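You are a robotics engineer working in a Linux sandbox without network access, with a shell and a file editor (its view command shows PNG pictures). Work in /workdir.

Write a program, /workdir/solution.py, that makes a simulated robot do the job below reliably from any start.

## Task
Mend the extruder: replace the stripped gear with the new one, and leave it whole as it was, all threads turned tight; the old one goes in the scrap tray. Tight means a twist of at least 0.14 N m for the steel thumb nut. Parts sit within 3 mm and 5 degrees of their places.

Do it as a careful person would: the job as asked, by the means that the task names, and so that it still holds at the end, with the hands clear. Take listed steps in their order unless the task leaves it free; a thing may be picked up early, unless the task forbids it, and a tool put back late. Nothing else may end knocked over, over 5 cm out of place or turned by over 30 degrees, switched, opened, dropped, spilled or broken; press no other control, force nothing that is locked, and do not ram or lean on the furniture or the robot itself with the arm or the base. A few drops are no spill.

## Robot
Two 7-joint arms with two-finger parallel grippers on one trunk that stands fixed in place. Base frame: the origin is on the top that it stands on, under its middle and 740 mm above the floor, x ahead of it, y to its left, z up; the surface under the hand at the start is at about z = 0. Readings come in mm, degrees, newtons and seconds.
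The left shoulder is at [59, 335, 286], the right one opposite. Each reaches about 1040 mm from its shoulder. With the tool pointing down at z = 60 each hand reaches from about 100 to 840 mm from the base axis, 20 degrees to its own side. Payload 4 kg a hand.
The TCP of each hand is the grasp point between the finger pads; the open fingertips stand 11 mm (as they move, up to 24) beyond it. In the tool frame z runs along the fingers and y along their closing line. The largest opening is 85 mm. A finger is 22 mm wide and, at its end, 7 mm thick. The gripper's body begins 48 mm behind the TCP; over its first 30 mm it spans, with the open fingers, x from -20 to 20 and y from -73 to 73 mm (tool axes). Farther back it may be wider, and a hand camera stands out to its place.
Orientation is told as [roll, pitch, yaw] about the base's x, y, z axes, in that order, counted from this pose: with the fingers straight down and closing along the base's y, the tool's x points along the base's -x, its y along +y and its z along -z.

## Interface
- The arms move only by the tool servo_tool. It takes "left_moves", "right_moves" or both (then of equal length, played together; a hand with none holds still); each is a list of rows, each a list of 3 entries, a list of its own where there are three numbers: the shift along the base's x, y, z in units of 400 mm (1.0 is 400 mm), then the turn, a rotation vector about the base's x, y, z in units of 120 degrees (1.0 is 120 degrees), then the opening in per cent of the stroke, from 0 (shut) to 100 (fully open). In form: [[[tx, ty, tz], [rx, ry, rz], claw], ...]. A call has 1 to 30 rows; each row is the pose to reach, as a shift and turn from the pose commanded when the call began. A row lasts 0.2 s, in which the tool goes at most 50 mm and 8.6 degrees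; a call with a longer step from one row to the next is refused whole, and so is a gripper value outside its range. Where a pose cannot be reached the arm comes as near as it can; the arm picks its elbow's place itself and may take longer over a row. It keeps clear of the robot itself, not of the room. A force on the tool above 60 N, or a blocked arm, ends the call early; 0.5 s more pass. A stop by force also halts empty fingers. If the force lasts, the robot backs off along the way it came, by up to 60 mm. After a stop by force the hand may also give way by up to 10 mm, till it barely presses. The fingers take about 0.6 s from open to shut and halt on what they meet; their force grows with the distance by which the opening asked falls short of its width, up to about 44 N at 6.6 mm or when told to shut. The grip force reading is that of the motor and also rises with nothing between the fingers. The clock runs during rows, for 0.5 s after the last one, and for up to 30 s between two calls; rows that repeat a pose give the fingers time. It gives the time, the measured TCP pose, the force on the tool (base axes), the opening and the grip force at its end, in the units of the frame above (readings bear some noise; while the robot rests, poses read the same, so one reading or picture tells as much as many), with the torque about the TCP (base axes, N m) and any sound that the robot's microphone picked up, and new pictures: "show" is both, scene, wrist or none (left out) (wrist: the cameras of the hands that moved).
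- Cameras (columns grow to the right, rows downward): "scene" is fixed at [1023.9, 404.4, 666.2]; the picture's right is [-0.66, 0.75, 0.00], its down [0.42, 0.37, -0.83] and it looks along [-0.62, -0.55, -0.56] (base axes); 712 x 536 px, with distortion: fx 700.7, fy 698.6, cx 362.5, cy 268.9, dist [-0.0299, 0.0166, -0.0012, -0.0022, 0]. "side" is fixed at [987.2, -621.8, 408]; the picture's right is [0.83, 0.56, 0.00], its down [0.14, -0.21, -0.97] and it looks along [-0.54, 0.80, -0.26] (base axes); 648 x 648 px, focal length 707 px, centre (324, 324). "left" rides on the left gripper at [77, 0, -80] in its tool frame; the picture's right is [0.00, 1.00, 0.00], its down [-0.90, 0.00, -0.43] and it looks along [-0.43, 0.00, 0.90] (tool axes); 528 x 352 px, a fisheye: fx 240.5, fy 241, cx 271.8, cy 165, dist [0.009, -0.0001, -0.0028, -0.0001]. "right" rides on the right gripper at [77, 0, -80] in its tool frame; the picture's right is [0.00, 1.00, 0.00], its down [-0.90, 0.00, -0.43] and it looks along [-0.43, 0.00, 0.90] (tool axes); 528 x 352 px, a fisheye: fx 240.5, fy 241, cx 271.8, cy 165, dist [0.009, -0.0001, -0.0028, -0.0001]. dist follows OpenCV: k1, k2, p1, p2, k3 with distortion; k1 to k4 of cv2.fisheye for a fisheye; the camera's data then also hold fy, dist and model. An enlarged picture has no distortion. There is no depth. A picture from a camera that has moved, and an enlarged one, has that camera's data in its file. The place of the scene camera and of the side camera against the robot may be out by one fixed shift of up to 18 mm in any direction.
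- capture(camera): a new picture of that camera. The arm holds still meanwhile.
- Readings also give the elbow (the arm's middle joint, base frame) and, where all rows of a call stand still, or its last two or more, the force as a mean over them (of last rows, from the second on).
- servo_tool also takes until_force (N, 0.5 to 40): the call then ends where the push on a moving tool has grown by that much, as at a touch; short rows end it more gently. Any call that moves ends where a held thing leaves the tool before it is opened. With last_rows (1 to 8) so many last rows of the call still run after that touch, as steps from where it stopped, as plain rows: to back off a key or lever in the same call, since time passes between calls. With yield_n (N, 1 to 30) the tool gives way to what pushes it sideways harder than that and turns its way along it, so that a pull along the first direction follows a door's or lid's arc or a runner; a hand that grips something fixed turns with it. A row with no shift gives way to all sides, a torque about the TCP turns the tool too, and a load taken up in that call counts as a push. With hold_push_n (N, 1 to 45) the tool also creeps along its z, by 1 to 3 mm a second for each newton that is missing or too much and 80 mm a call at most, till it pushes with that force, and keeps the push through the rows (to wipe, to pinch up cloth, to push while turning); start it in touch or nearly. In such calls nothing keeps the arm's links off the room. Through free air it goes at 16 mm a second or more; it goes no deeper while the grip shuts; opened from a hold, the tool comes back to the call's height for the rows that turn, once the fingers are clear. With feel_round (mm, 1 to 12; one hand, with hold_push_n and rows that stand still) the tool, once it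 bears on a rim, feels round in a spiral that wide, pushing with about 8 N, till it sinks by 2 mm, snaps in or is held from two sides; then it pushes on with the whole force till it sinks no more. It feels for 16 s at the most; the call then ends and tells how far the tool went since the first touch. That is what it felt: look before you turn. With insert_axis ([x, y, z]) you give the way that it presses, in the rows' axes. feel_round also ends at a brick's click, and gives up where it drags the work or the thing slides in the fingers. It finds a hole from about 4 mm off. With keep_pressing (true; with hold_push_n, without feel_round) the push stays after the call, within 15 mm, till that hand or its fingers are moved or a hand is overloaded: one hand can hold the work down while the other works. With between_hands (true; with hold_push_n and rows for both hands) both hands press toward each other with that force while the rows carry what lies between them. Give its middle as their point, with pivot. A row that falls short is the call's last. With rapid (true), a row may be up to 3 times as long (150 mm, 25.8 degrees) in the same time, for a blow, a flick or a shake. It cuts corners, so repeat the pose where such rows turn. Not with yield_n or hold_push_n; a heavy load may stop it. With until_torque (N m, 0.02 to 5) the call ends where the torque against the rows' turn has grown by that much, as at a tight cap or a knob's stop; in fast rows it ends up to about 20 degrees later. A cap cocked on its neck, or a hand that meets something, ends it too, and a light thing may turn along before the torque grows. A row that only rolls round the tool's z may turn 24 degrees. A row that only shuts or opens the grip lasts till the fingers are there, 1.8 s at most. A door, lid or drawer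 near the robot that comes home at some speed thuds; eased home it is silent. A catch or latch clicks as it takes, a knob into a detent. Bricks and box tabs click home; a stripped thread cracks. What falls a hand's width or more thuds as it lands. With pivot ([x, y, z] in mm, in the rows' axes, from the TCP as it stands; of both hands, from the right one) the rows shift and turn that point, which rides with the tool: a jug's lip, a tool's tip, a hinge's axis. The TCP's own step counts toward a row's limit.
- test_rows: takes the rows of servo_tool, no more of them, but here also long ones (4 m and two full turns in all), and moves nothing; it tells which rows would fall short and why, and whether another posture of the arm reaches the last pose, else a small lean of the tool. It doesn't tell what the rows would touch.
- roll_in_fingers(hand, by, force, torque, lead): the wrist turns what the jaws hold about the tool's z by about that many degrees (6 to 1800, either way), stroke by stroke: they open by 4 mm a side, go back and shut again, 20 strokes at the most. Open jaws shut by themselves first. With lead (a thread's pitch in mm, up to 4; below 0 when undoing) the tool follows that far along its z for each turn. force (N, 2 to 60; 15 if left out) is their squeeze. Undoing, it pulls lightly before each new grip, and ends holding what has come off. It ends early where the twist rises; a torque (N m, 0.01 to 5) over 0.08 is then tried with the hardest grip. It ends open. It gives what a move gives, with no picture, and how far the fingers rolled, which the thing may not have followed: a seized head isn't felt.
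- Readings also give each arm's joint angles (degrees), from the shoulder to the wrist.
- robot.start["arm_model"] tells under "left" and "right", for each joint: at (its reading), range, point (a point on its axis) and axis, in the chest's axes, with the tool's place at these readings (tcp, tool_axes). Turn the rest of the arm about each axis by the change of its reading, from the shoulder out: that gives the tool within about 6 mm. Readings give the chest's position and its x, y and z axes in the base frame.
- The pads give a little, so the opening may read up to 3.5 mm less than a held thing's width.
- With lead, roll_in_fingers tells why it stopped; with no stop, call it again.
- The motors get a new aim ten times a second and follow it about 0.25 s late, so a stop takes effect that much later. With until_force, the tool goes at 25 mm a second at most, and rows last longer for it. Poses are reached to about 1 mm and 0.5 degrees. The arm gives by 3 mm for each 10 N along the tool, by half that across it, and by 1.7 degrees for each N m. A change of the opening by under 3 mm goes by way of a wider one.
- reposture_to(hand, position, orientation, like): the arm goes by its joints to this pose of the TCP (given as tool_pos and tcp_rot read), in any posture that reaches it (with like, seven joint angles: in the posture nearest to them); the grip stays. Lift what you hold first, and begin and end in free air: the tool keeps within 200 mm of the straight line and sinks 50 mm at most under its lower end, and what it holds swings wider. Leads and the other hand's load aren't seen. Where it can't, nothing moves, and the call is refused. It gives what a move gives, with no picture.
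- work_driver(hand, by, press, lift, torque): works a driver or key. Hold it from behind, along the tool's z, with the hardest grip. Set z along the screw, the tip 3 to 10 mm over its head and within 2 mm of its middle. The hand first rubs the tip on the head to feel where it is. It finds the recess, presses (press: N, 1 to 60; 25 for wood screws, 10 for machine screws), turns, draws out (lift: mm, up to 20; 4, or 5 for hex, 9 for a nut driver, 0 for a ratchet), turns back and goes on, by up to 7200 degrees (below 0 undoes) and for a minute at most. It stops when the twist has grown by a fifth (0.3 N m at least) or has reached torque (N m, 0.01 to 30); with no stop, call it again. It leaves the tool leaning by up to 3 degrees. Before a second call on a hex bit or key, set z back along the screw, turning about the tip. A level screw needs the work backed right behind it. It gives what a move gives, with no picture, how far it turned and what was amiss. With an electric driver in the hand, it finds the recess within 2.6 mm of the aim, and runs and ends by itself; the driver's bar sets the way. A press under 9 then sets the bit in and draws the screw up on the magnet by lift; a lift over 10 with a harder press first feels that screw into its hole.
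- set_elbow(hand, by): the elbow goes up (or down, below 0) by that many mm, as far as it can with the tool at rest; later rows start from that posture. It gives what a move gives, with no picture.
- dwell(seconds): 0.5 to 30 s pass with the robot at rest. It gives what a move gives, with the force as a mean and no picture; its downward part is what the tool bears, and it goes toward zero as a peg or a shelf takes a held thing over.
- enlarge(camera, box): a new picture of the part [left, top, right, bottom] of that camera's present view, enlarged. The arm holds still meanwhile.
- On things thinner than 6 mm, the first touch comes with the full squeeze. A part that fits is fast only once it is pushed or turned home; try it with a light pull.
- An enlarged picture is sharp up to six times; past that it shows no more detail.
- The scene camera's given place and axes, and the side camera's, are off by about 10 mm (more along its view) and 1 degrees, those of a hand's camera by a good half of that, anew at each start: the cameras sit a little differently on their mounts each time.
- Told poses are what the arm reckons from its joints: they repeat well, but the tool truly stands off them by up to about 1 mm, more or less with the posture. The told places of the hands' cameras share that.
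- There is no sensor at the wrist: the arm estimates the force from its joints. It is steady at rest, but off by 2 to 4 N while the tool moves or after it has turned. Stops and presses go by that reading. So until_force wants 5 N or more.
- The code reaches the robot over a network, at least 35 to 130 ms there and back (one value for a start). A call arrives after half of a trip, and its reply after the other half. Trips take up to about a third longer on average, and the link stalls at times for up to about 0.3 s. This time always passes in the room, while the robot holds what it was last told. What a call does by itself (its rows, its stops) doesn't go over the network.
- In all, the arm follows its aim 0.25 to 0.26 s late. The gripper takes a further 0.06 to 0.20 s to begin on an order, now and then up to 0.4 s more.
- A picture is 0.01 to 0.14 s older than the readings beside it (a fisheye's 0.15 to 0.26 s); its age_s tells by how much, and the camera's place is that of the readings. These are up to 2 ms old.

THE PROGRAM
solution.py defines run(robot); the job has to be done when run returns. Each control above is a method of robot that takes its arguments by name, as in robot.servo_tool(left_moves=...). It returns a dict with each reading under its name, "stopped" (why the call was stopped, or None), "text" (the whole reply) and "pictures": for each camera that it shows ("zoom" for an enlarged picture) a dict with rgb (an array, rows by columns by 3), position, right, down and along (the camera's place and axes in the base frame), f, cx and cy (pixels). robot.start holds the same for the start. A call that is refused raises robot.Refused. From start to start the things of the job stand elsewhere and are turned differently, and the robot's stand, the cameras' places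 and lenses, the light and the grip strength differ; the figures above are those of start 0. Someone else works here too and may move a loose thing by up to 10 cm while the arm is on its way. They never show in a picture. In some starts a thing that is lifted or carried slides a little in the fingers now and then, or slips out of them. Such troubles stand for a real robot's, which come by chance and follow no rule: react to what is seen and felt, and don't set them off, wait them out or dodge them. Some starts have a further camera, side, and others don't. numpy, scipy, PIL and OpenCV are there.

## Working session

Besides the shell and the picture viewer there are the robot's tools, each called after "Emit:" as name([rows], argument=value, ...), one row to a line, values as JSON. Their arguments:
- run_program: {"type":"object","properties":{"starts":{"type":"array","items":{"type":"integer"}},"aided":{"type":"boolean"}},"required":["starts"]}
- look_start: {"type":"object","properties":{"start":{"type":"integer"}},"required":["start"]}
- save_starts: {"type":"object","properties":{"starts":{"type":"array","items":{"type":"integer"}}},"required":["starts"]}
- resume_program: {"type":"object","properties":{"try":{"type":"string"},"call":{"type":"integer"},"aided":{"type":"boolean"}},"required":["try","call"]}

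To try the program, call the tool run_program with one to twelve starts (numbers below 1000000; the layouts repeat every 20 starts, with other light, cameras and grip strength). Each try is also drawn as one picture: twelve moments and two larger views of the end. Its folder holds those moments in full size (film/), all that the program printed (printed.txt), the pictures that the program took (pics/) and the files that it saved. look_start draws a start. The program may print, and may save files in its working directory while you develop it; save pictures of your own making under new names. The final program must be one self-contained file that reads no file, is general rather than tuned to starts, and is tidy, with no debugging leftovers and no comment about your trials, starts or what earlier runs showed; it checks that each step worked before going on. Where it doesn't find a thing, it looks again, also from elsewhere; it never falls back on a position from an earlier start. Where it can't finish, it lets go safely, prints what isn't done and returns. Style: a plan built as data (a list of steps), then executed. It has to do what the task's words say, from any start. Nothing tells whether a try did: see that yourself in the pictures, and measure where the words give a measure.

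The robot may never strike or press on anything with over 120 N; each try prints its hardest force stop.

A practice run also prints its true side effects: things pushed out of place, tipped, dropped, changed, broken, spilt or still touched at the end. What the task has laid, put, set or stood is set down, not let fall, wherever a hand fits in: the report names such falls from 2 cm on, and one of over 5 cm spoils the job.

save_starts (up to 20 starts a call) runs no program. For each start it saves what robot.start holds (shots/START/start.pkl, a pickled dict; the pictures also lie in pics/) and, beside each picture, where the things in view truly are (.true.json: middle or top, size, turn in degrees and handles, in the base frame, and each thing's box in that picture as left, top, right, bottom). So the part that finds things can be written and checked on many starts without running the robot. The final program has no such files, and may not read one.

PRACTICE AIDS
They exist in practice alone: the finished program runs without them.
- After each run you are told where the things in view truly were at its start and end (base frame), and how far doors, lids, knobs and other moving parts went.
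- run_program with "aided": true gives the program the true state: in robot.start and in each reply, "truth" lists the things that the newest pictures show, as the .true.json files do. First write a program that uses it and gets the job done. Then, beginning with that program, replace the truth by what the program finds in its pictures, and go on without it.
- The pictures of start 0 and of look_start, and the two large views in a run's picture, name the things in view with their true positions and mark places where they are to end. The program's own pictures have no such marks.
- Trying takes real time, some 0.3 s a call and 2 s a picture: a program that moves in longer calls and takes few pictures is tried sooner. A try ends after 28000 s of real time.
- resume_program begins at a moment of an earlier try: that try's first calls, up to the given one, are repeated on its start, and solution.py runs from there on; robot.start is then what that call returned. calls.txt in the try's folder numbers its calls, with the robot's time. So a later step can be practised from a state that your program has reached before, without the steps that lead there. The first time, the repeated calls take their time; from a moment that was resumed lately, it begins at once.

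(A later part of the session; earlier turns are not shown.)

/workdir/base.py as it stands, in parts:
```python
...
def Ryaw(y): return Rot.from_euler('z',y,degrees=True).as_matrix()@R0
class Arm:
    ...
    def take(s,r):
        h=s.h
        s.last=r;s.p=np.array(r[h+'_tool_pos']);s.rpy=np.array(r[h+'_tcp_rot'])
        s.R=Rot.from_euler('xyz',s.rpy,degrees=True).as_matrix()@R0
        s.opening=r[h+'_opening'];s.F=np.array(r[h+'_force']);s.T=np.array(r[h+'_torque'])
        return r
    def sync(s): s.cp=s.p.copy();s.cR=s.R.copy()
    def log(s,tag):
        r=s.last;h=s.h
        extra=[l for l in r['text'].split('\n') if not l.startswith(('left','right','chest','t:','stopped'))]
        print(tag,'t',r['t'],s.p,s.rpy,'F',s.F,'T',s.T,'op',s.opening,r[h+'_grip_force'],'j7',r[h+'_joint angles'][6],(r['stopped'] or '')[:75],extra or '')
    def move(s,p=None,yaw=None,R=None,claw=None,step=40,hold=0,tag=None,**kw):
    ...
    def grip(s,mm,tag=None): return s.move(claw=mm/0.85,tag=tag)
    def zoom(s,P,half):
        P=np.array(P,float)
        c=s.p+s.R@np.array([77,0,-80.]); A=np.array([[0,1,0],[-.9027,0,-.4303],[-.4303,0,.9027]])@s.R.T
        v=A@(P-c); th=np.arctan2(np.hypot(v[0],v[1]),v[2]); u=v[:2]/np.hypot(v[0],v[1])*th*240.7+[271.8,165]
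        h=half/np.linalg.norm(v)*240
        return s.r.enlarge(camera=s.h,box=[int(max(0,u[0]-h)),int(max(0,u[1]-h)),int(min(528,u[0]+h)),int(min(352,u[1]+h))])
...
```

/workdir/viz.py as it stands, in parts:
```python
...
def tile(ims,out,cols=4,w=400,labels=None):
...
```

View /tmp/m.png

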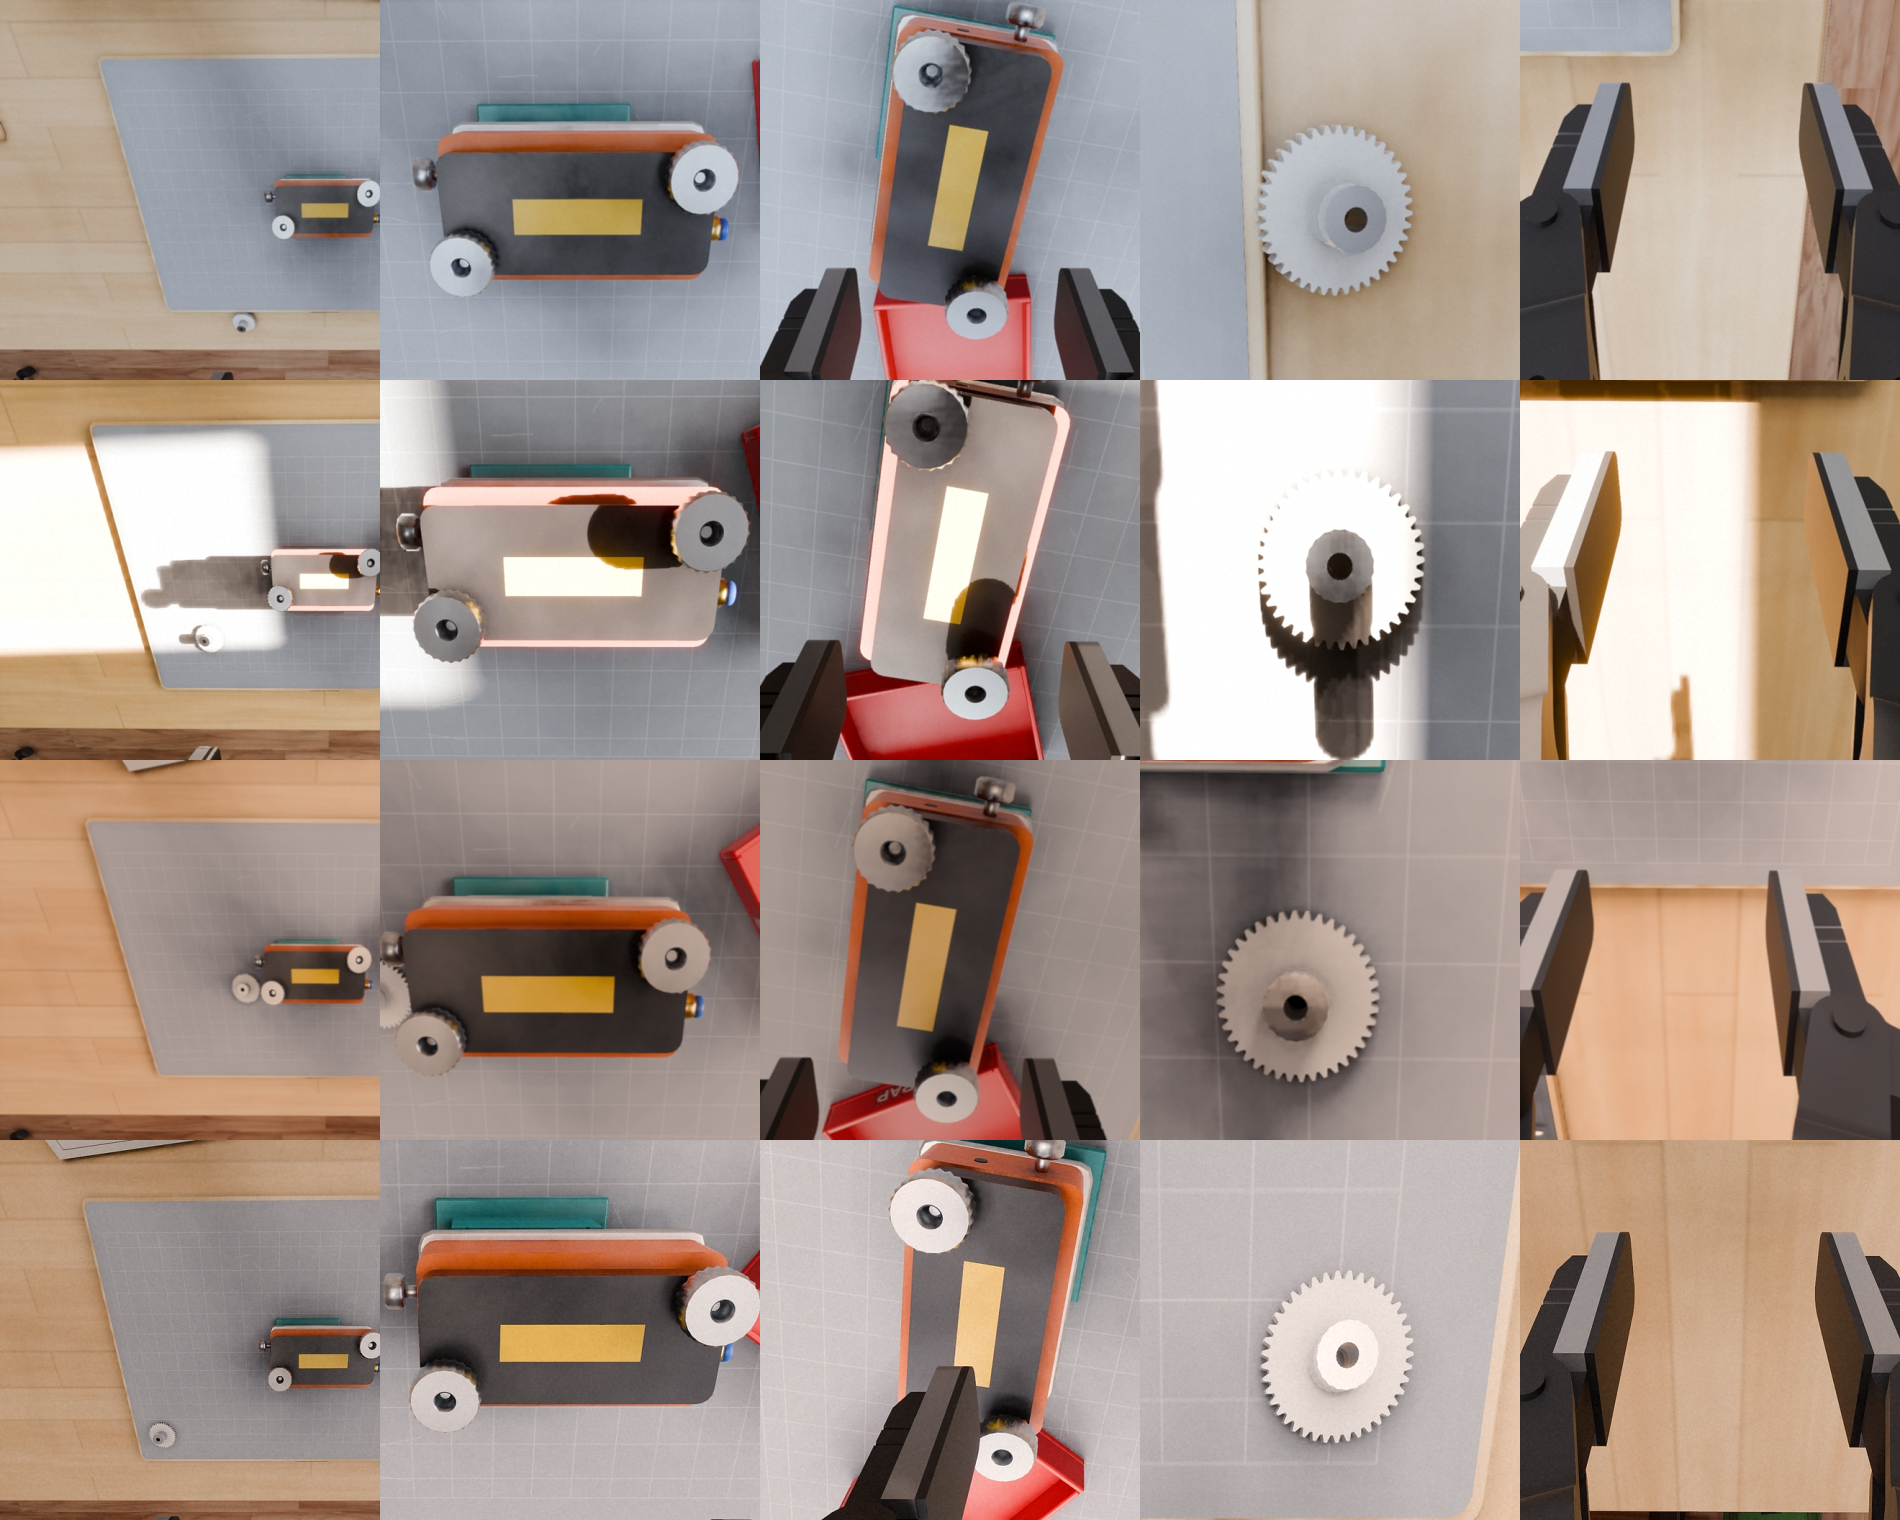

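```bash
cd /workdir; cat >> base.py <<'E'
D=[]
def keep(a,tag,r):
    D.append(dict(tag=tag,pic=list(r['pictures'].values())[0],p=a.p,rpy=a.rpy,op=a.opening,q=a.last[a.h+'_joint angles'],truth=r.get('truth')));pickle.dump(D,open('data.pkl','wb'))
    return r
def side(robot,P,half=50):
    c=np.array([987.2,-621.8,408.]);A=np.array([[0.8306,0.5568,0],[0.143,-0.2133,-0.9665],[-0.5381,0.8028,-0.2568]])
    v=A@(np.array(P)-c);u=v[:2]/v[2]*707+324
    return robot.enlarge(camera='side',box=[int(u[0]-half),int(u[1]-half),int(u[0]+half),int(u[1]+half)])
def pt(r,k):
    for t in r['truth']:
        if k in t['name'] or 'motor' in t['name']: print('   ',t['name'],t.get('centre'),t.get('yaw'),t.get('tilt'),t.get('foot_top_z'))
def spin(a,deg,dz,claw,log=True,**kw):
    n=int(np.ceil(abs(deg)/23.9))
    rows=[[[0,0,0],[0,0,0],claw]]*(claw!=a.claw)+[[[0,0,dz*k/n/400],[0,0,deg*k/n/120],claw] for k in range(1,n+1)]
    a.claw=claw
    r=a.take(a.r.servo_tool(right_moves=rows,**kw))
    if log: a.log('spin')
    a.cp=a.cp+[0,0,dz];a.cR=Rot.from_euler('z',deg,degrees=True).as_matrix()@a.cR
    if r['stopped'] or 'hold_push_n' in kw: a.sync()
E
cat base.py > solution.py; cat >> solution.py <<'E'
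def run(robot):
    t0=time.time()
    a=Arm(robot,'right');b=Arm(robot,'left');b.move([330,430,380])
    E=np.array([540.,0,0])
    def views(tag,z,L,half=55):
        for yaw,d,h in L:
            a.move(E+Ryaw(yaw)@[-d,0,0]+[0,0,h],yaw=yaw,hold=2);keep(a,tag,a.zoom(E+[0,0,z],half))
    def inhand(tag,half): a.move(hold=1);return keep(a,tag,a.zoom(a.p+[0,0,-18],half))
    a.move(E+[0,12,130],yaw=-90,claw=35);a.move(E+[0,12,88],step=10,hold=1,tag='old');a.grip(0,tag='grip')
    inhand('old_seated',35)
    a.move(E+[0,12,135],step=5,tag='lift');pt(inhand('old_hand',30),'gear')
    a.move([432,20,135]);a.move([432,20,60]);a.move([432,20,35],step=2,until_force=6,tag='tray');a.grip(30);a.move([432,20,140])
    a.move([432,-30,140],hold=2);keep(a,'old_tray',a.zoom([432,20,20],70))
    views('plate',65,[(0,45,150),(0,0,125),(-90,20,135),(-179,45,150),(-179,0,125)])
    keep(a,'side_plate',side(robot,E+[0,0,60]))
    a.move([606,15,130],yaw=-179,claw=35);a.move([606,15,40],step=15,hold=1);a.grip(0,tag='new');inhand('new_board',30)
    a.move([606,15,135]);a.move(E+[0,12,135],yaw=-90);a.move(E+[0,12,112],hold=2,tag='above');pt(inhand('new_hand',30),'new')
    keep(a,'side_gear',side(robot,E+[0,0,70]))
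    a.move(E+[0,12,84],step=1.5,until_force=6,tag='insert');pt(inhand('new_in',30),'new')
    if a.p[2]>89.5:
        spin(a,12,0,0,hold_push_n=6);spin(a,-12,0,0,hold_push_n=6);pt(inhand('new_in',30),'new')
    a.grip(30);a.move(E+[0,0,135]);views('gear_on',65,[(-90,20,135),(-179,45,150)]);pt(D[-1],'new')
    H=np.array([606,132,0.])
    a.move(H+[0,-50,120],yaw=-90,claw=85,hold=2);keep(a,'housing_board',a.zoom(H+[0,0,31],75))
    a.move(H+[0,1.3,100]);a.move(H+[0,1.3,36.5],step=15,hold=1);a.grip(0,tag='housing');inhand('housing_hand',75)
    a.move(H+[0,1.3,130]);a.move(E+[0,0,130]);a.move(E+[0,0,124],hold=2);pt(inhand('housing_hand',75),'gear housing')
    keep(a,'housing_wide',robot.capture(camera='right'))
    keep(a,'side_housing',side(robot,E+[0,0,80],70))
    a.move(E+[0,0,78],step=2,until_force=10,tag='insert');pt(inhand('housing_hand',75),'gear housing')
    a.grip(70);a.move(E+[0,0,140]);views('housing_on',77,[(-90,20,145),(-179,45,155)]);pt(D[-1],'gear housing')
    C=np.array([611,-151,0.])
    a.move(C+[0,-50,140],yaw=-90,claw=70);a.move(C+[0,-50,100],hold=2);keep(a,'cover_board',a.zoom(C+[0,0,18],65))
    a.move(C+[0,0,80]);a.move(C+[0,0,33],step=15,hold=1);a.grip(0,tag='cover');inhand('cover_hand',70)
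    a.move(C+[0,0,130]);a.move(E+[0,0,130]);a.move(E+[0,0,121],hold=2);pt(inhand('cover_hand',70),'cover')
    a.move(E+[0,0,96],step=2,until_force=10,tag='insert');pt(inhand('cover_hand',70),'cover')
    a.grip(60);a.move(E+[0,0,140]);views('cover_on',86,[(0,45,160),(-90,20,150),(-179,45,160)]);pt(D[-1],'cover')
    N=np.array([481,-111,0.])
    a.move(N+[0,-50,140],yaw=-90,claw=45);a.move(N+[0,-50,80],hold=2);keep(a,'nut_board',a.zoom(N+[0,0,18],25))
    keep(a,'side_nut',side(robot,N+[20,0,15],40))
    a.move(N+[0,0,70]);a.move(N+[0,0,35],step=15,hold=1);a.grip(0,tag='nut');inhand('nut_hand',25)
    S=E+[14,-39,0]
    a.move(N+[0,0,135]);a.move(S+[0,0,135],yaw=0);a.move(S+[0,0,123],hold=2,tag='above');pt(inhand('nut_hand',25),'nut')
    keep(a,'side_nut',side(robot,S+[0,0,95],40))
    print(time.time()-t0)
E
```

```text
(no output)
```

Emit:
resume_program(try="004_start0", call=62, aided=true)

```text
start 0: the program ran to its end; ended at 509 s after 109 calls; force stops 0; side effects: none; picture: runs/007_start0/film.png
truly, at the start (base frame, mm): new gear middle [606.0, 15.0, 18.0], turned -72.0 degrees; gear housing middle [540.0, -1.0, 66.0], turned 90.0 degrees; housing cover middle [540.0, 0.0, 81.0], turned 90.0 degrees; steel thumb nut middle [554.0, -39.0, 92.0], turned 90.0 degrees; steel thumb nut middle [526.0, 39.0, 92.0], turned 90.0 degrees; scrap tray top [432.0, 20.0, 13.0], turned 66.0 degrees; extruder leaflet middle [246.0, 30.0, 133.0], turned 86.0 degrees; scrap tray middle [432.0, 20.0, 20.0], turned 66.0 degrees; extruder motor middle [540.0, 0.0, 53.0], turned 90.0 degrees; extruder project board middle [540.0, 0.0, 25.0], turned 90.0 degrees; blue t-shirt middle [323.0, 473.0, 34.0], its own corners (two of the hem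, then the upper outer ends) [[324.0, 542.0, 2.0], [323.0, 486.0, 1.0], [230.0, 445.0, 1.0], [405.0, 532.0, 5.0]], the middle of its top edge [318.0, 382.0, 2.0], 21% lying open; yellow patch plug middle [438.0, -378.0, 14.0], turned 90.0 degrees; yellow patch lead middle [305.0, -378.0, 12.0]
truly, at the end (base frame, mm): new gear middle [475.0, 90.0, 18.0], turned -87.0 degrees; gear housing middle [406.0, 87.0, 66.0], turned 76.0 degrees; housing cover middle [499.0, 7.0, 14.0], turned 10.0 degrees; steel thumb nut middle [300.0, -15.0, 16.0], turned -155.0 degrees; steel thumb nut middle [373.0, -36.0, 16.0], turned 151.0 degrees; stripped gear middle [410.0, 100.0, 66.0], turned 78.0 degrees; scrap tray top [323.0, 139.0, 13.0], turned 61.0 degrees; extruder motor middle [407.0, 88.0, 53.0], turned 76.0 degrees; extruder project board middle [407.0, 88.0, 25.0], turned 75.0 degrees; scrap tray middle [323.0, 139.0, 20.0], turned 61.0 degrees; blue t-shirt middle [323.0, 473.0, 34.0], its own corners (two of the hem, then the upper outer ends) [[324.0, 542.0, 2.0], [323.0, 486.0, 1.0], [230.0, 445.0, 1.0], [405.0, 532.0, 5.0]], the middle of its top edge [318.0, 382.0, 2.0], 21% lying open; yellow patch plug middle [438.0, -378.0, 14.0], turned 90.0 degrees; extruder leaflet middle [142.0, 63.0, 133.0], turned 75.0 degrees; yellow patch lead middle [305.0, -378.0, 12.0]
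49.0, 154.0]
tray t 395.7 [435.5  19.8  59.2] [ -0.5   2.6 -89.7] F [-0.3 -3.  -3.6] T [-0.01 -0.04 -0.07] op 41.9 43.5 j7 13.7 stopped in row 12 (right hand): the force on the tool changed by as much as 
new t 417.2 [605.   14.   35.5] [   0.3   -0.7 -178.9] F [-3.7  0.9 -0.1] T [-0.15 -0.13  0.07] op 41.9 43.1 j7 -44.8  
above t 423.5 [538.9  11.4 107.5] [  0.4  -0.8 -90.1] F [-1.6  1.3  0.8] T [-0.14 -0.27 -0.06] op 41.9 43.1 j7 28.5  
    new gear [475.0, 90.0, 18.0] -87.0 0 [9.0, 28.0]
    extruder motor [407.0, 88.0, 53.0] 76.0 0 [13.0, 93.0]
insert t 429.0 [538.5  11.3  78.8] [  0.3  -0.8 -90.1] F [-0.7 -0.7 -0.5] T [ 0.09 -0.08  0.05] op 41.9 43.2 j7 26.9  
    new gear [475.0, 90.0, 18.0] -87.0 0 [9.0, 28.0]
    extruder motor [407.0, 88.0, 53.0] 76.0 0 [13.0, 93.0]
    new gear [475.0, 90.0, 18.0] -87.0 0 [9.0, 28.0]
    extruder motor [407.0, 88.0, 53.0] 76.0 0 [13.0, 93.0]
housing t 443.6 [604.7 132.2  31.5] [  0.4  -0.5 -90. ] F [ 0.7 -0.4 -1.6] T [0.13 0.23 0.03] op 0.0 35.3 j7 40.2  
    gear housing [406.0, 87.0, 66.0] 76.0 0 [55.0, 77.0]
    extruder motor [407.0, 88.0, 53.0] 76.0 0 [13.0, 93.0]
insert t 456.5 [538.7  -1.2  73.7] [  0.3  -0.7 -90. ] F [-1.  -0.1  0.7] T [ 0.02 -0.31  0.21] op 0.0 35.2 j7 28.4  
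    gear housing [406.0, 87.0, 66.0] 76.0 0 [55.0, 77.0]
    extruder motor [407.0, 88.0, 53.0] 76.0 0 [13.0, 93.0]
    gear housing [406.0, 87.0, 66.0] 76.0 0 [55.0, 77.0]
    extruder motor [407.0, 88.0, 53.0] 76.0 0 [13.0, 93.0]
cover t 472.2 [ 609.8 -151.6   28.3] [  0.4  -0.5 -90.2] F [-0.2  0.4 -2. ] T [-0.06  0.06  0.21] op 0.0 33.4 j7 42.0  
    housing cover [499.0, 7.0, 14.0] 10.0 0 [9.0, 18.0]
    extruder motor [407.0, 88.0, 53.0] 76.0 0 [13.0, 93.0]
insert t 481.4 [539.3  -1.2  91.8] [  0.4  -0.7 -90.1] F [-2.2 -0.2  1.7] T [ 0.04 -0.37 -0.02] op 0.0 33.0 j7 28.8  
    housing cover [499.0, 7.0, 14.0] 10.0 0 [9.0, 18.0]
    extruder motor [407.0, 88.0, 53.0] 76.0 0 [13.0, 93.0]
    housing cover [499.0, 7.0, 14.0] 10.0 0 [9.0, 18.0]
    extruder motor [407.0, 88.0, 53.0] 76.0 0 [13.0, 93.0]
nut t 502.3 [ 479.3 -110.7   33.1] [  0.3  -0.4 -89.8] F [-2.6 -0.5  7.9] T [ 0.12 -0.02 -0.05] op 0.0 33.3 j7 23.8  
above t 508.3 [552.1 -39.8 120.6] [-0.1  0.   0. ] F [ 1.2 -3.3 -1.5] T [ 0.34 -0.31 -0.37] op 0.0 31.8 j7 115.1  
    steel thumb nut [300.0, -15.0, 16.0] -155.0 180 [9.0, 22.0]
    steel thumb nut [373.0, -36.0, 16.0] 151.0 180 [9.0, 22.0]
    extruder motor [407.0, 88.0, 53.0] 76.0 0 [13.0, 93.0]
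235.6155285835266
```

```bash
cd /workdir; head -22 runs/007_start0/printed.txt; wc -l runs/007_start0/calls.txt; python3 -c "
import pickle,viz
D=pickle.load(open(f'runs/007_start0/data.pkl','rb'))
viz.tile([d['pic']['rgb'] for d in D],'/tmp/m.png',7,290,['%d %s'%(i,d['tag']) for i,d in enumerate(D)])
"
```

```text
old t 385.0 [540.2  12.1  88. ] [  0.1   0.2 -90.2] F [  1.9  -1.3 -12.7] T [-0.31 -0.29  0.04] op 41.9 43.7 j7 27.5  
grip t 385.8 [540.1  12.1  87.9] [  0.    0.2 -90.2] F [  1.9  -1.1 -12.4] T [-0.36 -0.23  0.04] op 41.9 43.8 j7 27.5  
lift t 389.4 [539.4  13.2 134.1] [  0.    0.  -90.2] F [  1.1   0.2 -16.5] T [-0.37 -0.16  0.16] op 41.9 43.5 j7 29.3  
    new gear [571.0, 102.0, 68.0] -70.0 10 [55.0, 80.0]
    gear housing [499.0, 93.0, 114.0] 92.0 14 [88.0, 140.0]
    extruder motor [501.0, 91.0, 101.0] 91.0 14 [49.0, 154.0]
tray t 395.7 [435.5  19.8  59.2] [ -0.5   2.6 -89.7] F [-0.3 -3.  -3.6] T [-0.01 -0.04 -0.07] op 41.9 43.5 j7 13.7 stopped in row 12 (right hand): the force on the tool changed by as much as 
new t 417.2 [605.   14.   35.5] [   0.3   -0.7 -178.9] F [-3.7  0.9 -0.1] T [-0.15 -0.13  0.07] op 41.9 43.1 j7 -44.8  
above t 423.5 [538.9  11.4 107.5] [  0.4  -0.8 -90.1] F [-1.6  1.3  0.8] T [-0.14 -0.27 -0.06] op 41.9 43.1 j7 28.5  
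    new gear [475.0, 90.0, 18.0] -87.0 0 [9.0, 28.0]
    extruder motor [407.0, 88.0, 53.0] 76.0 0 [13.0, 93.0]
insert t 429.0 [538.5  11.3  78.8] [  0.3  -0.8 -90.1] F [-0.7 -0.7 -0.5] T [ 0.09 -0.08  0.05] op 41.9 43.2 j7 26.9  
    new gear [475.0, 90.0, 18.0] -87.0 0 [9.0, 28.0]
    extruder motor [407.0, 88.0, 53.0] 76.0 0 [13.0, 93.0]
    new gear [475.0, 90.0, 18.0] -87.0 0 [9.0, 28.0]
    extruder motor [407.0, 88.0, 53.0] 76.0 0 [13.0, 93.0]
housing t 443.6 [604.7 132.2  31.5] [  0.4  -0.5 -90. ] F [ 0.7 -0.4 -1.6] T [0.13 0.23 0.03] op 0.0 35.3 j7 40.2  
    gear housing [406.0, 87.0, 66.0] 76.0 0 [55.0, 77.0]
    extruder motor [407.0, 88.0, 53.0] 76.0 0 [13.0, 93.0]
insert t 456.5 [538.7  -1.2  73.7] [  0.3  -0.7 -90. ] F [-1.  -0.1  0.7] T [ 0.02 -0.31  0.21] op 0.0 35.2 j7 28.4  
    gear housing [406.0, 87.0, 66.0] 76.0 0 [55.0, 77.0]
    extruder motor [407.0, 88.0, 53.0] 76.0 0 [13.0, 93.0]
171 runs/007_start0/calls.txt
```

View /tmp/m.png

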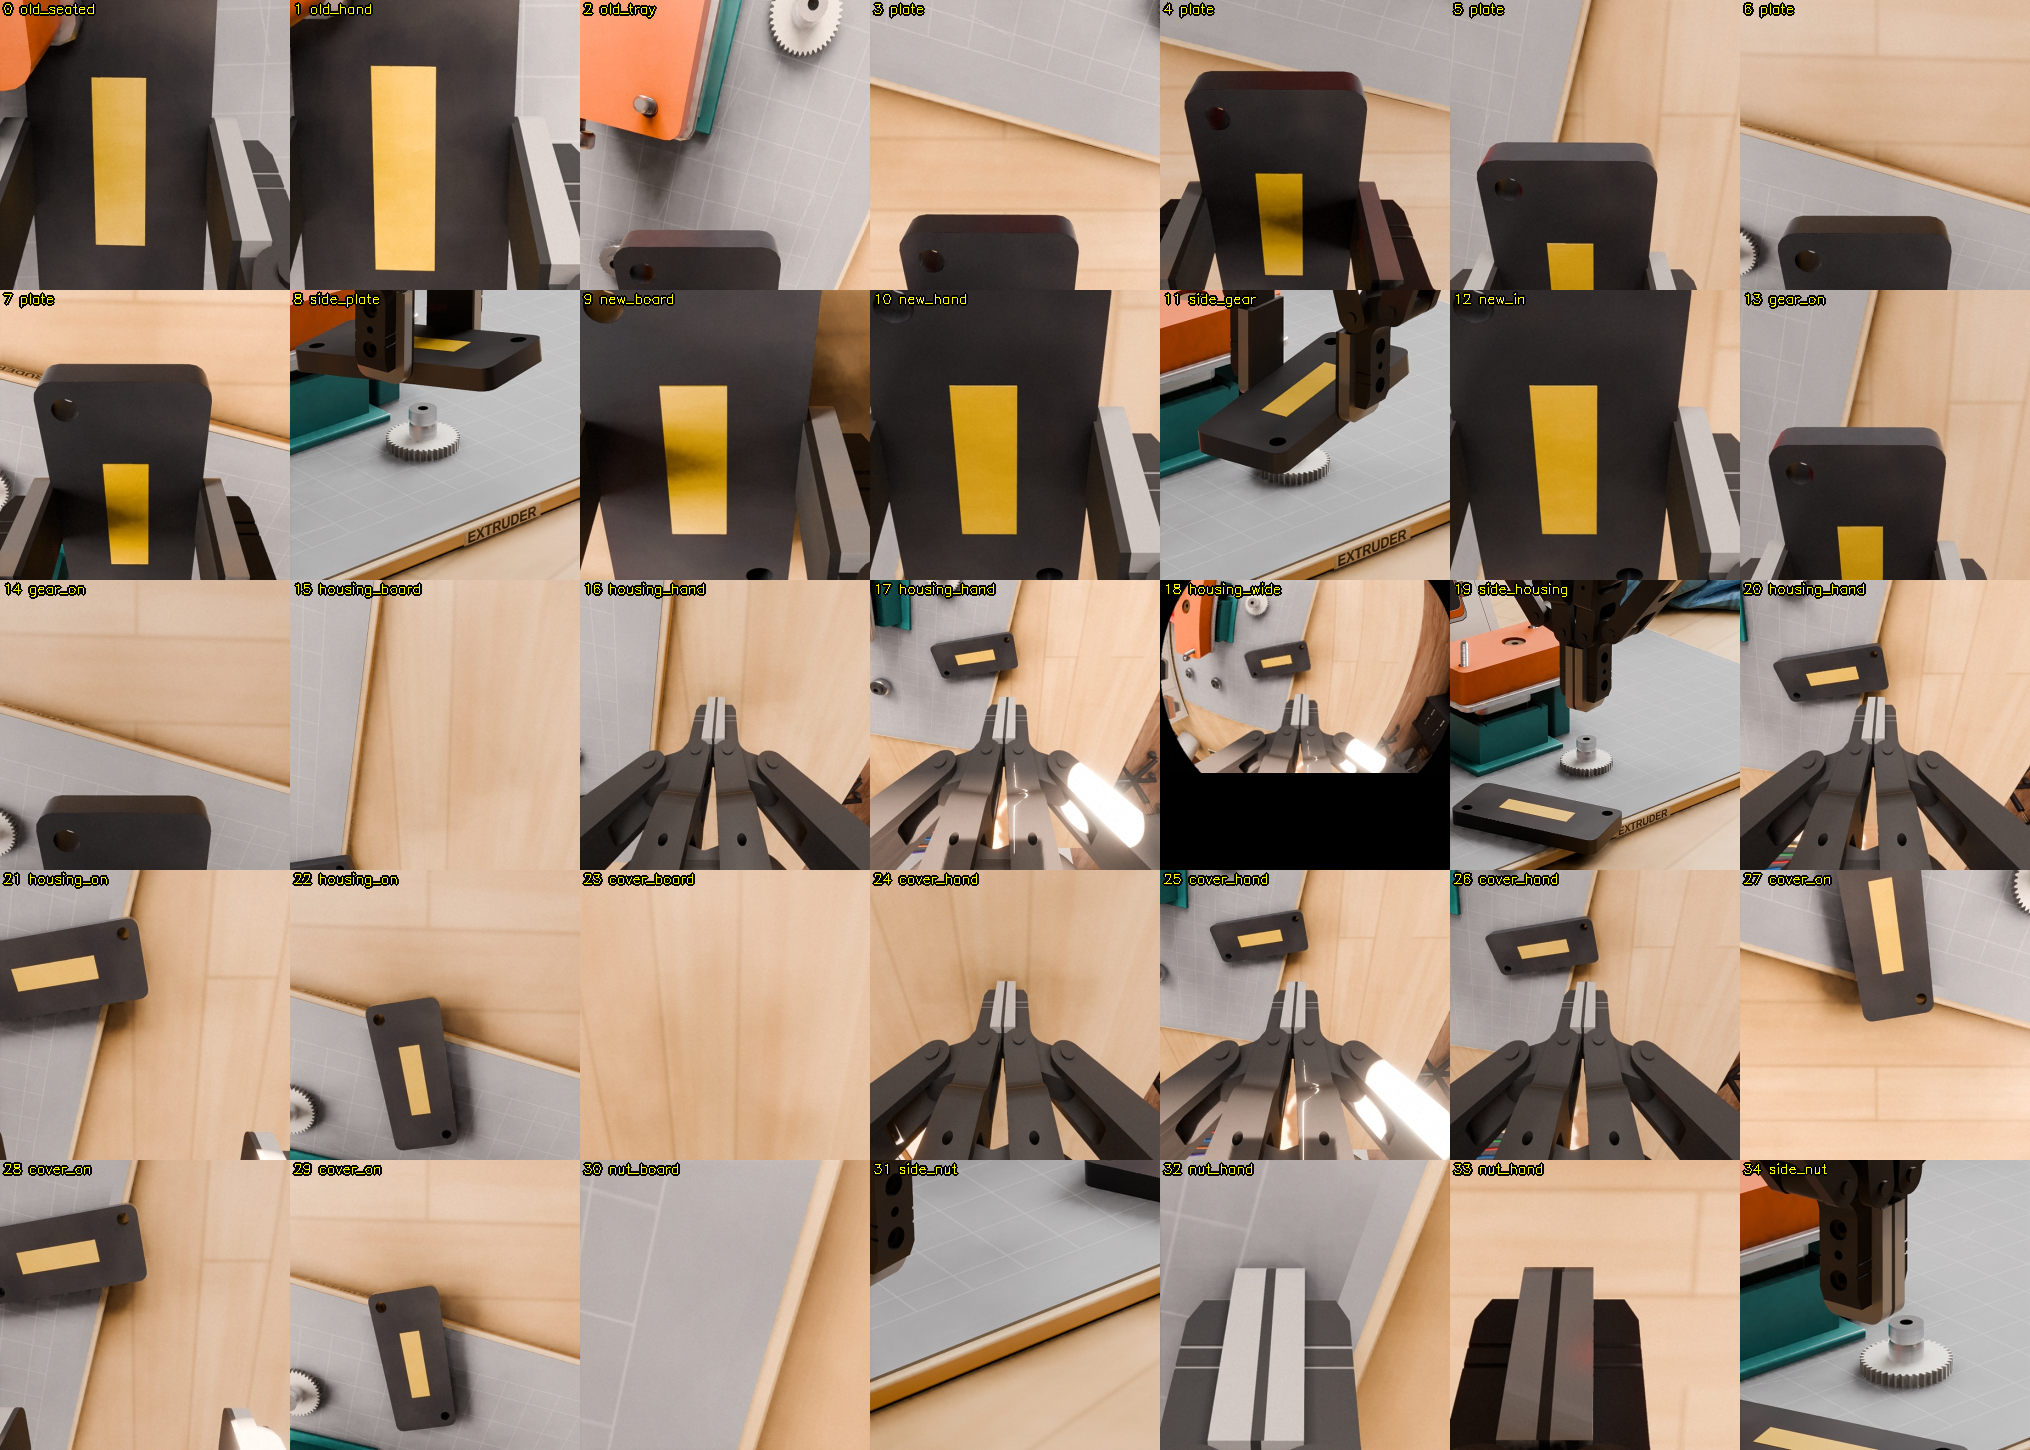

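```bash
cd /workdir; tail -2 runs/004_start0/calls.txt
```

```text
80 407.7 s enlarge
81 407.8 s enlarge
```

Emit:
resume_program(try="004_start0", call=81, aided=true)

```text
start 0: the program ran to its end; ended at 539 s after 109 calls; force stops 0; side effects: extruder nut0 is still touched; picture: runs/008_start0/film.png
truly, at the start (base frame, mm): new gear middle [606.0, 15.0, 18.0], turned -72.0 degrees; gear housing middle [540.0, -1.0, 66.0], turned 90.0 degrees; housing cover middle [540.0, 0.0, 81.0], turned 90.0 degrees; steel thumb nut middle [554.0, -39.0, 92.0], turned 90.0 degrees; steel thumb nut middle [526.0, 39.0, 92.0], turned 90.0 degrees; scrap tray top [432.0, 20.0, 13.0], turned 66.0 degrees; extruder leaflet middle [246.0, 30.0, 133.0], turned 86.0 degrees; scrap tray middle [432.0, 20.0, 20.0], turned 66.0 degrees; extruder motor middle [540.0, 0.0, 53.0], turned 90.0 degrees; extruder project board middle [540.0, 0.0, 25.0], turned 90.0 degrees; blue t-shirt middle [323.0, 473.0, 34.0], its own corners (two of the hem, then the upper outer ends) [[324.0, 542.0, 2.0], [323.0, 486.0, 1.0], [230.0, 445.0, 1.0], [405.0, 532.0, 5.0]], the middle of its top edge [318.0, 382.0, 2.0], 21% lying open; yellow patch plug middle [438.0, -378.0, 14.0], turned 90.0 degrees; yellow patch lead middle [305.0, -378.0, 12.0]
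truly, at the end (base frame, mm): new gear middle [540.0, 12.0, 66.0], turned 18.0 degrees; gear housing middle [540.0, -1.0, 66.0], turned 90.0 degrees; housing cover middle [540.0, 0.0, 82.0], turned 90.0 degrees; steel thumb nut middle [552.0, -39.0, 104.0], turned 177.0 degrees; steel thumb nut middle [540.0, -110.0, 16.0], turned -148.0 degrees; stripped gear middle [432.0, 20.0, 22.0], turned 92.0 degrees; scrap tray top [432.0, 20.0, 13.0], turned 66.0 degrees; extruder motor middle [540.0, 0.0, 53.0], turned 90.0 degrees; extruder project board middle [540.0, 0.0, 25.0], turned 90.0 degrees; scrap tray middle [432.0, 20.0, 20.0], turned 66.0 degrees; extruder leaflet middle [246.0, 30.0, 133.0], turned 86.0 degrees; blue t-shirt middle [323.0, 473.0, 34.0], its own corners (two of the hem, then the upper outer ends) [[324.0, 542.0, 2.0], [323.0, 486.0, 1.0], [230.0, 445.0, 1.0], [405.0, 532.0, 5.0]], the middle of its top edge [318.0, 382.0, 2.0], 21% lying open; yellow patch plug middle [438.0, -378.0, 14.0], turned 90.0 degrees; yellow patch lead middle [305.0, -378.0, 12.0]
t hand): the force on the tool changed by as much as 
new t 446.7 [605.9  14.9  40. ] [  -0.2    0.1 -178.9] F [ 0.9 -1.  -1. ] T [0.11 0.22 0.13] op 12.5 43.6 j7 -38.2  
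above t 452.8 [539.9  12.1 112. ] [  0.    0.1 -89.8] F [-0.2 -1.2 -2.5] T [0.04 0.05 0.04] op 12.5 43.6 j7 35.5  
    new gear [540.0, 13.0, 91.0] 18.0 0 [81.0, 100.0]
    extruder motor [540.0, 0.0, 53.0] 90.0 0 [13.0, 93.0]
insert t 458.4 [540.1  12.   87.8] [  0.    0.1 -89.9] F [-0.3 -0.6  1.6] T [-0.01 -0.15  0.09] op 12.5 43.4 j7 34.9 stopped in row 19 (right hand): the force on the tool changed by as much as 
    new gear [540.0, 12.0, 66.0] 18.0 0 [57.0, 76.0]
    extruder motor [540.0, 0.0, 53.0] 90.0 0 [13.0, 93.0]
    new gear [540.0, 12.0, 66.0] 18.0 0 [57.0, 76.0]
    extruder motor [540.0, 0.0, 53.0] 90.0 0 [13.0, 93.0]
housing t 473.3 [605.9 133.2  36.2] [ -0.2   0.1 -89.9] F [-0.6  0.2  0.7] T [-0.09  0.04  0.12] op 52.0 43.2 j7 43.7  
    gear housing [540.0, -1.0, 108.0] 90.0 0 [97.0, 119.0]
    extruder motor [540.0, 0.0, 53.0] 90.0 0 [13.0, 93.0]
insert t 486.4 [540.3   0.2  84.9] [ -0.1  -0.4 -90. ] F [-0.4 -0.2 -0.1] T [-0.13 -0.14 -0.04] op 52.0 42.7 j7 36.8 stopped in row 23 (right hand): the force on the tool changed by as much as 
    gear housing [540.0, -1.0, 66.0] 90.0 1 [55.0, 78.0]
    extruder motor [540.0, 0.0, 53.0] 90.0 0 [13.0, 93.0]
    gear housing [540.0, -1.0, 66.0] 90.0 0 [55.0, 77.0]
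    extruder motor [540.0, 0.0, 53.0] 90.0 0 [13.0, 93.0]
cover t 501.8 [ 610.9 -150.9   33.1] [  0.    0.6 -89.8] F [ 0.3 -0.7 -2.6] T [ 0.02  0.07 -0.06] op 41.9 43.3 j7 52.6  
    housing cover [539.0, 0.0, 101.0] 90.0 0 [97.0, 106.0]
    extruder motor [540.0, 0.0, 53.0] 90.0 0 [13.0, 93.0]
insert t 510.9 [540.1   0.7 101.4] [  0.    0.5 -89.8] F [-1.8 -1.3  8.6] T [-0.1   0.01  0.11] op 41.9 43.6 j7 38.3  
    housing cover [540.0, 1.0, 81.0] 90.0 0 [77.0, 86.0]
    extruder motor [540.0, 0.0, 53.0] 90.0 0 [13.0, 93.0]
    housing cover [540.0, 0.0, 82.0] 90.0 0 [77.0, 86.0]
    extruder motor [540.0, 0.0, 53.0] 90.0 0 [13.0, 93.0]
nut t 532.0 [ 480.3 -111.5   34.4] [  0.    0.7 -90.1] F [-0.3 -0.8  1.7] T [ 0.14 -0.07  0.09] op 22.1 44.5 j7 37.1  
above t 538.3 [553.2 -39.4 122.7] [-0.1  0.3 -0.2] F [ 1.9 -0.6  0.2] T [-0.02 -0.37 -0.16] op 22.1 43.7 j7 121.0  
    steel thumb nut [552.0, -39.0, 104.0] 177.0 0 [97.0, 110.0]
    steel thumb nut [540.0, -110.0, 16.0] -148.0 0 [9.0, 22.0]
    extruder motor [540.0, 0.0, 53.0] 90.0 0 [13.0, 93.0]
202.8497335910797
```

```bash
cd /workdir; head -14 runs/008_start0/printed.txt; tail -1 runs/008_start0/calls.txt; python3 -c "
import pickle,viz
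D=pickle.load(open(f'runs/008_start0/data.pkl','rb'))
viz.tile([d['pic']['rgb'] for d in D],'/tmp/m.png',7,290,['%d %s'%(i,d['tag']) for i,d in enumerate(D)])
"
```

```text
old t 415.1 [539.5  11.6  87.6] [  0.2  -0.1 -90.3] F [0.5 1.2 0.2] T [-0.28 -0.12  0.02] op 30.4 0.0 j7 33.5  
grip t 416.2 [539.7  11.5  87.8] [  0.2  -0.1 -90.3] F [0.5 1.2 0.1] T [-0.3  -0.03 -0.02] op 12.8 43.7 j7 33.5  
lift t 419.8 [539.9  11.7 135.7] [  0.2   0.  -90.3] F [ 0.   2.1 -1.3] T [-0.39  0.04 -0.06] op 12.8 43.6 j7 35.2  
    new gear [606.0, 15.0, 18.0] -72.0 0 [9.0, 28.0]
    gear housing [606.0, 132.0, 20.0] 90.0 0 [9.0, 31.0]
    stripped gear [540.0, 12.0, 114.0] 92.0 0 [105.0, 123.0]
    extruder motor [540.0, 0.0, 53.0] 90.0 0 [13.0, 93.0]
tray t 426.1 [432.   19.5  43.6] [  0.2  -0.1 -90.3] F [-0.3  0.   0.3] T [-0.11  0.04  0.13] op 12.8 43.6 j7 19.1 stopped in row 12 (right hand): the force on the tool changed by as much as 
new t 446.7 [605.9  14.9  40. ] [  -0.2    0.1 -178.9] F [ 0.9 -1.  -1. ] T [0.11 0.22 0.13] op 12.5 43.6 j7 -38.2  
above t 452.8 [539.9  12.1 112. ] [  0.    0.1 -89.8] F [-0.2 -1.2 -2.5] T [0.04 0.05 0.04] op 12.5 43.6 j7 35.5  
    new gear [540.0, 13.0, 91.0] 18.0 0 [81.0, 100.0]
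    extruder motor [540.0, 0.0, 53.0] 90.0 0 [13.0, 93.0]
insert t 458.4 [540.1  12.   87.8] [  0.    0.1 -89.9] F [-0.3 -0.6  1.6] T [-0.01 -0.15  0.09] op 12.5 43.4 j7 34.9 stopped in row 19 (right hand): the force on the tool changed by as much as 
    new gear [540.0, 12.0, 66.0] 18.0 0 [57.0, 76.0]
190 539.4 s enlarge
```

View /tmp/m.png

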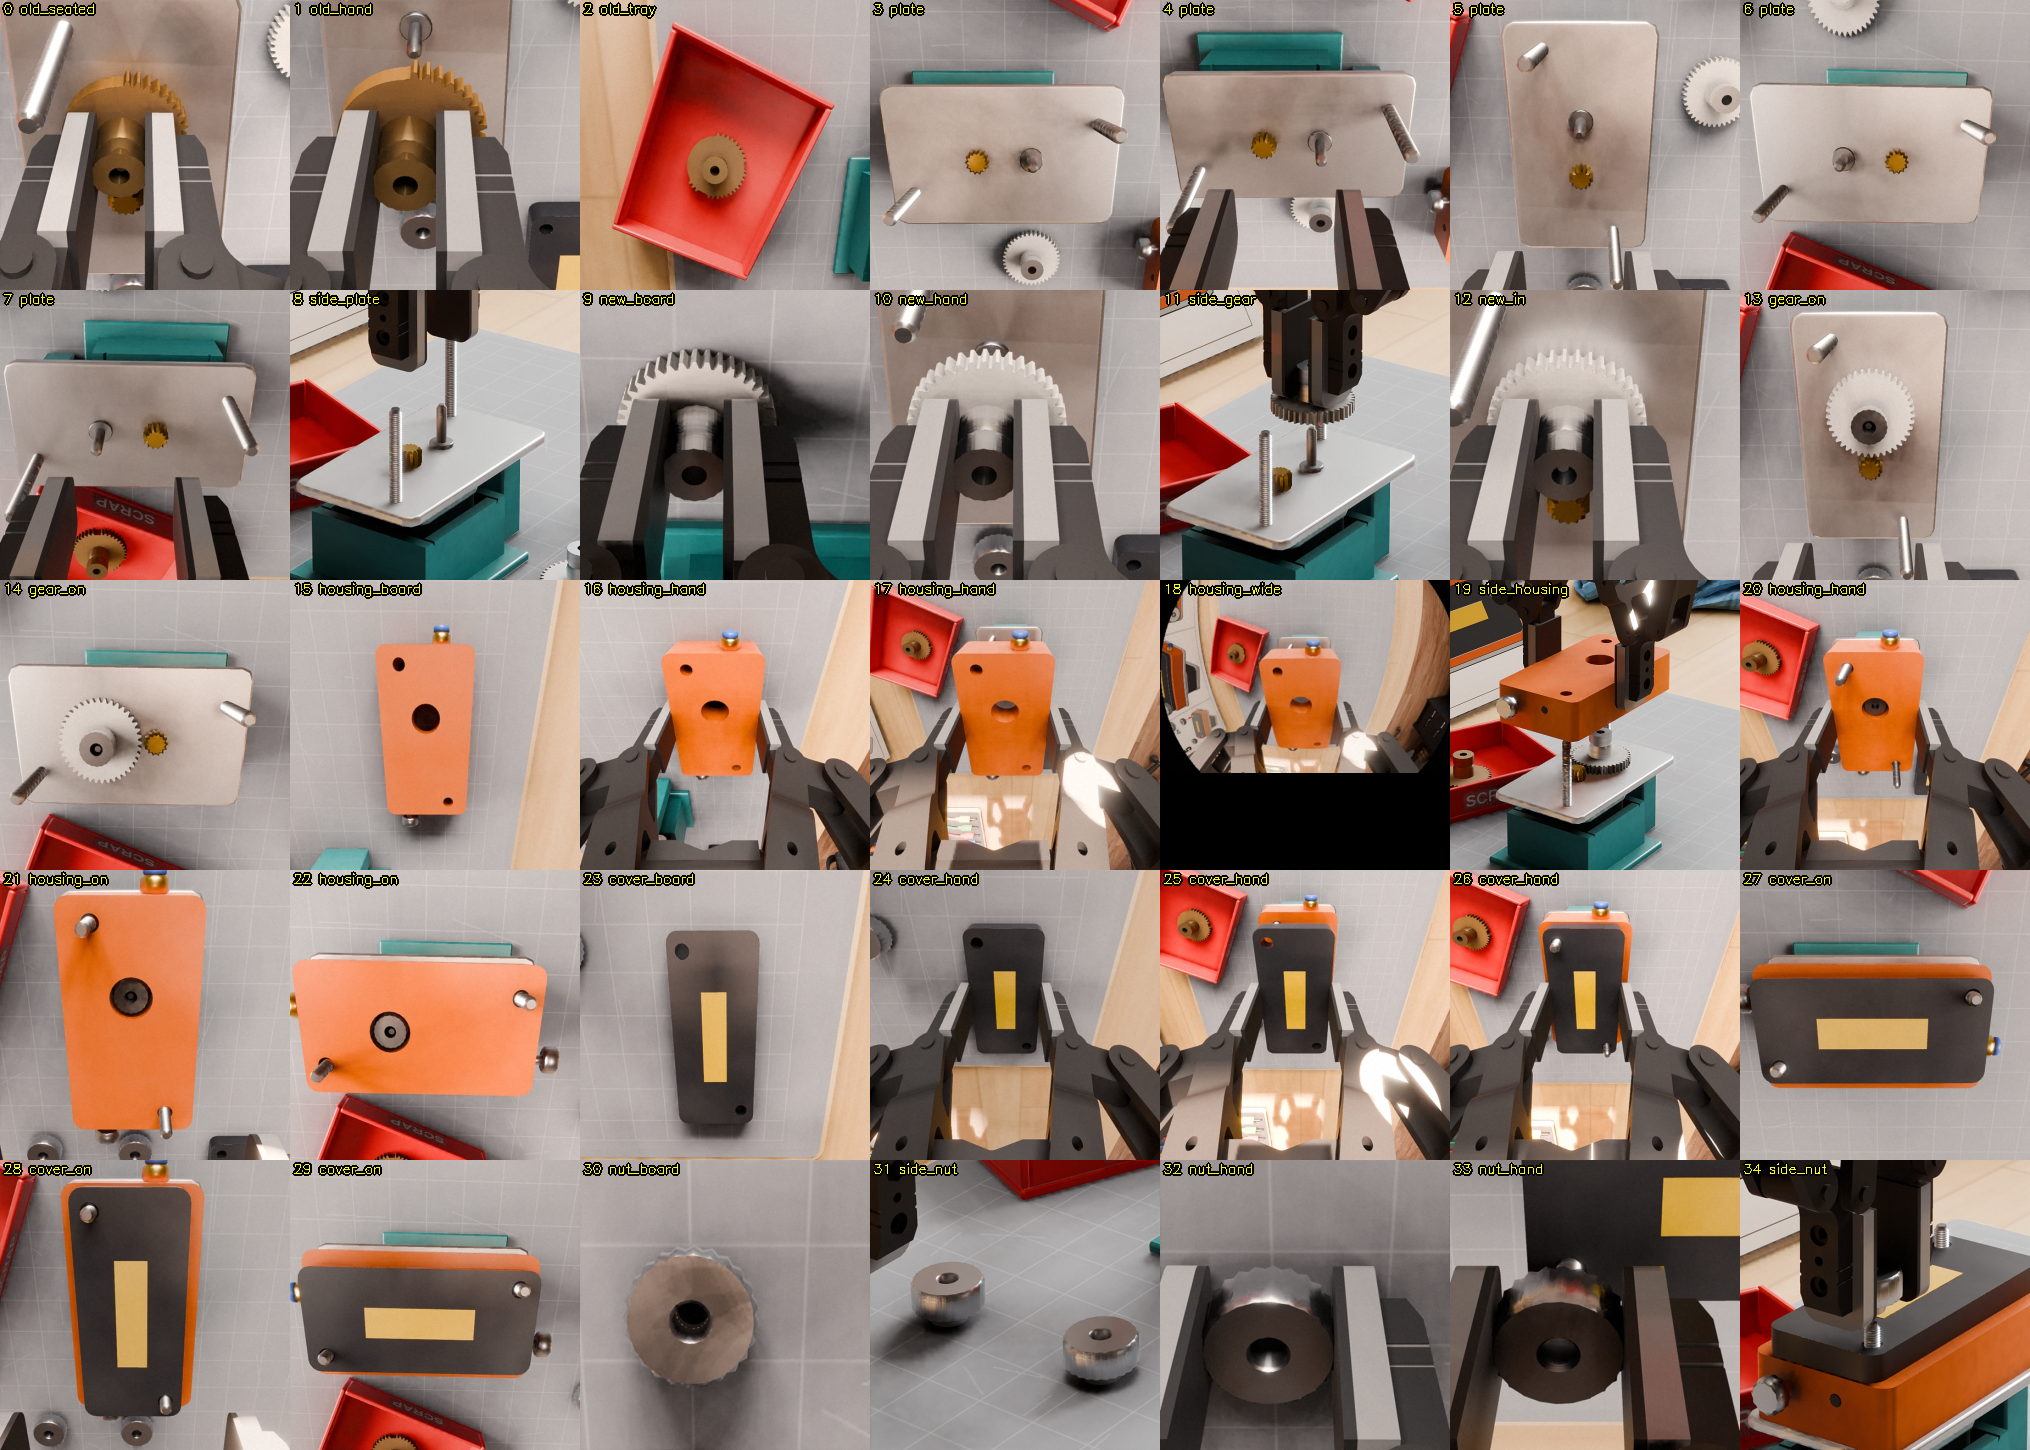

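```bash
cd /workdir; cat base.py > solution.py; cat >> solution.py <<'E'
def run(robot):
    t0=time.time()
    a=Arm(robot,'right');a.claw=0
    E=np.array([540.,0,0]);S=E+[14,-39,0]
    def nut(tag='n'):
        r=keep(a,tag,a.zoom(a.p+[0,0,-20],25))
        for t in r['truth']:
            if 'nut' in t['name'] and t['centre'][2]>50 or 'motor' in t['name']: print('      ',t['name'][-5:],t['centre'],t['yaw'],t['tilt'],t['foot_top_z'],end='')
        print()
    a.move(S+[1,0,121],yaw=25,hold=1,tag='above');nut()
    a.move(S+[1,0,112],step=1,until_force=5,tag='touch');nut()
    a.move(hold=4,hold_push_n=5,tag='push');nut()
    spin(a,-300,0,0,hold_push_n=5);nut()
    p=a.cp.copy();a.move(p+[0,0,4],hold=2,tag='pull');nut();a.move(p)
    z=p[2]
    for k in range(8):
        spin(a,300,0,36,log=False)
        a.move([S[0],S[1],z],yaw=25)
        z-=.667
        spin(a,-300,-.667,22,until_torque=0.25);nut()
        if a.last['stopped']: 
            print(a.last['stopped'])
            if k>4: break
            a.grip(30); a.move(yaw=-120);a.move(yaw=-275)
    for k in range(4):
        spin(a,-3,0,0);nut()
    a.grip(30,tag='open');nut()
    a.take(robot.roll_in_fingers(hand='right',by=120,torque=0.3,lead=0.8));a.sync();a.log('roll');print(a.last['stopped']);nut()
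    print(time.time()-t0)
E
```

```text
(no output)
```

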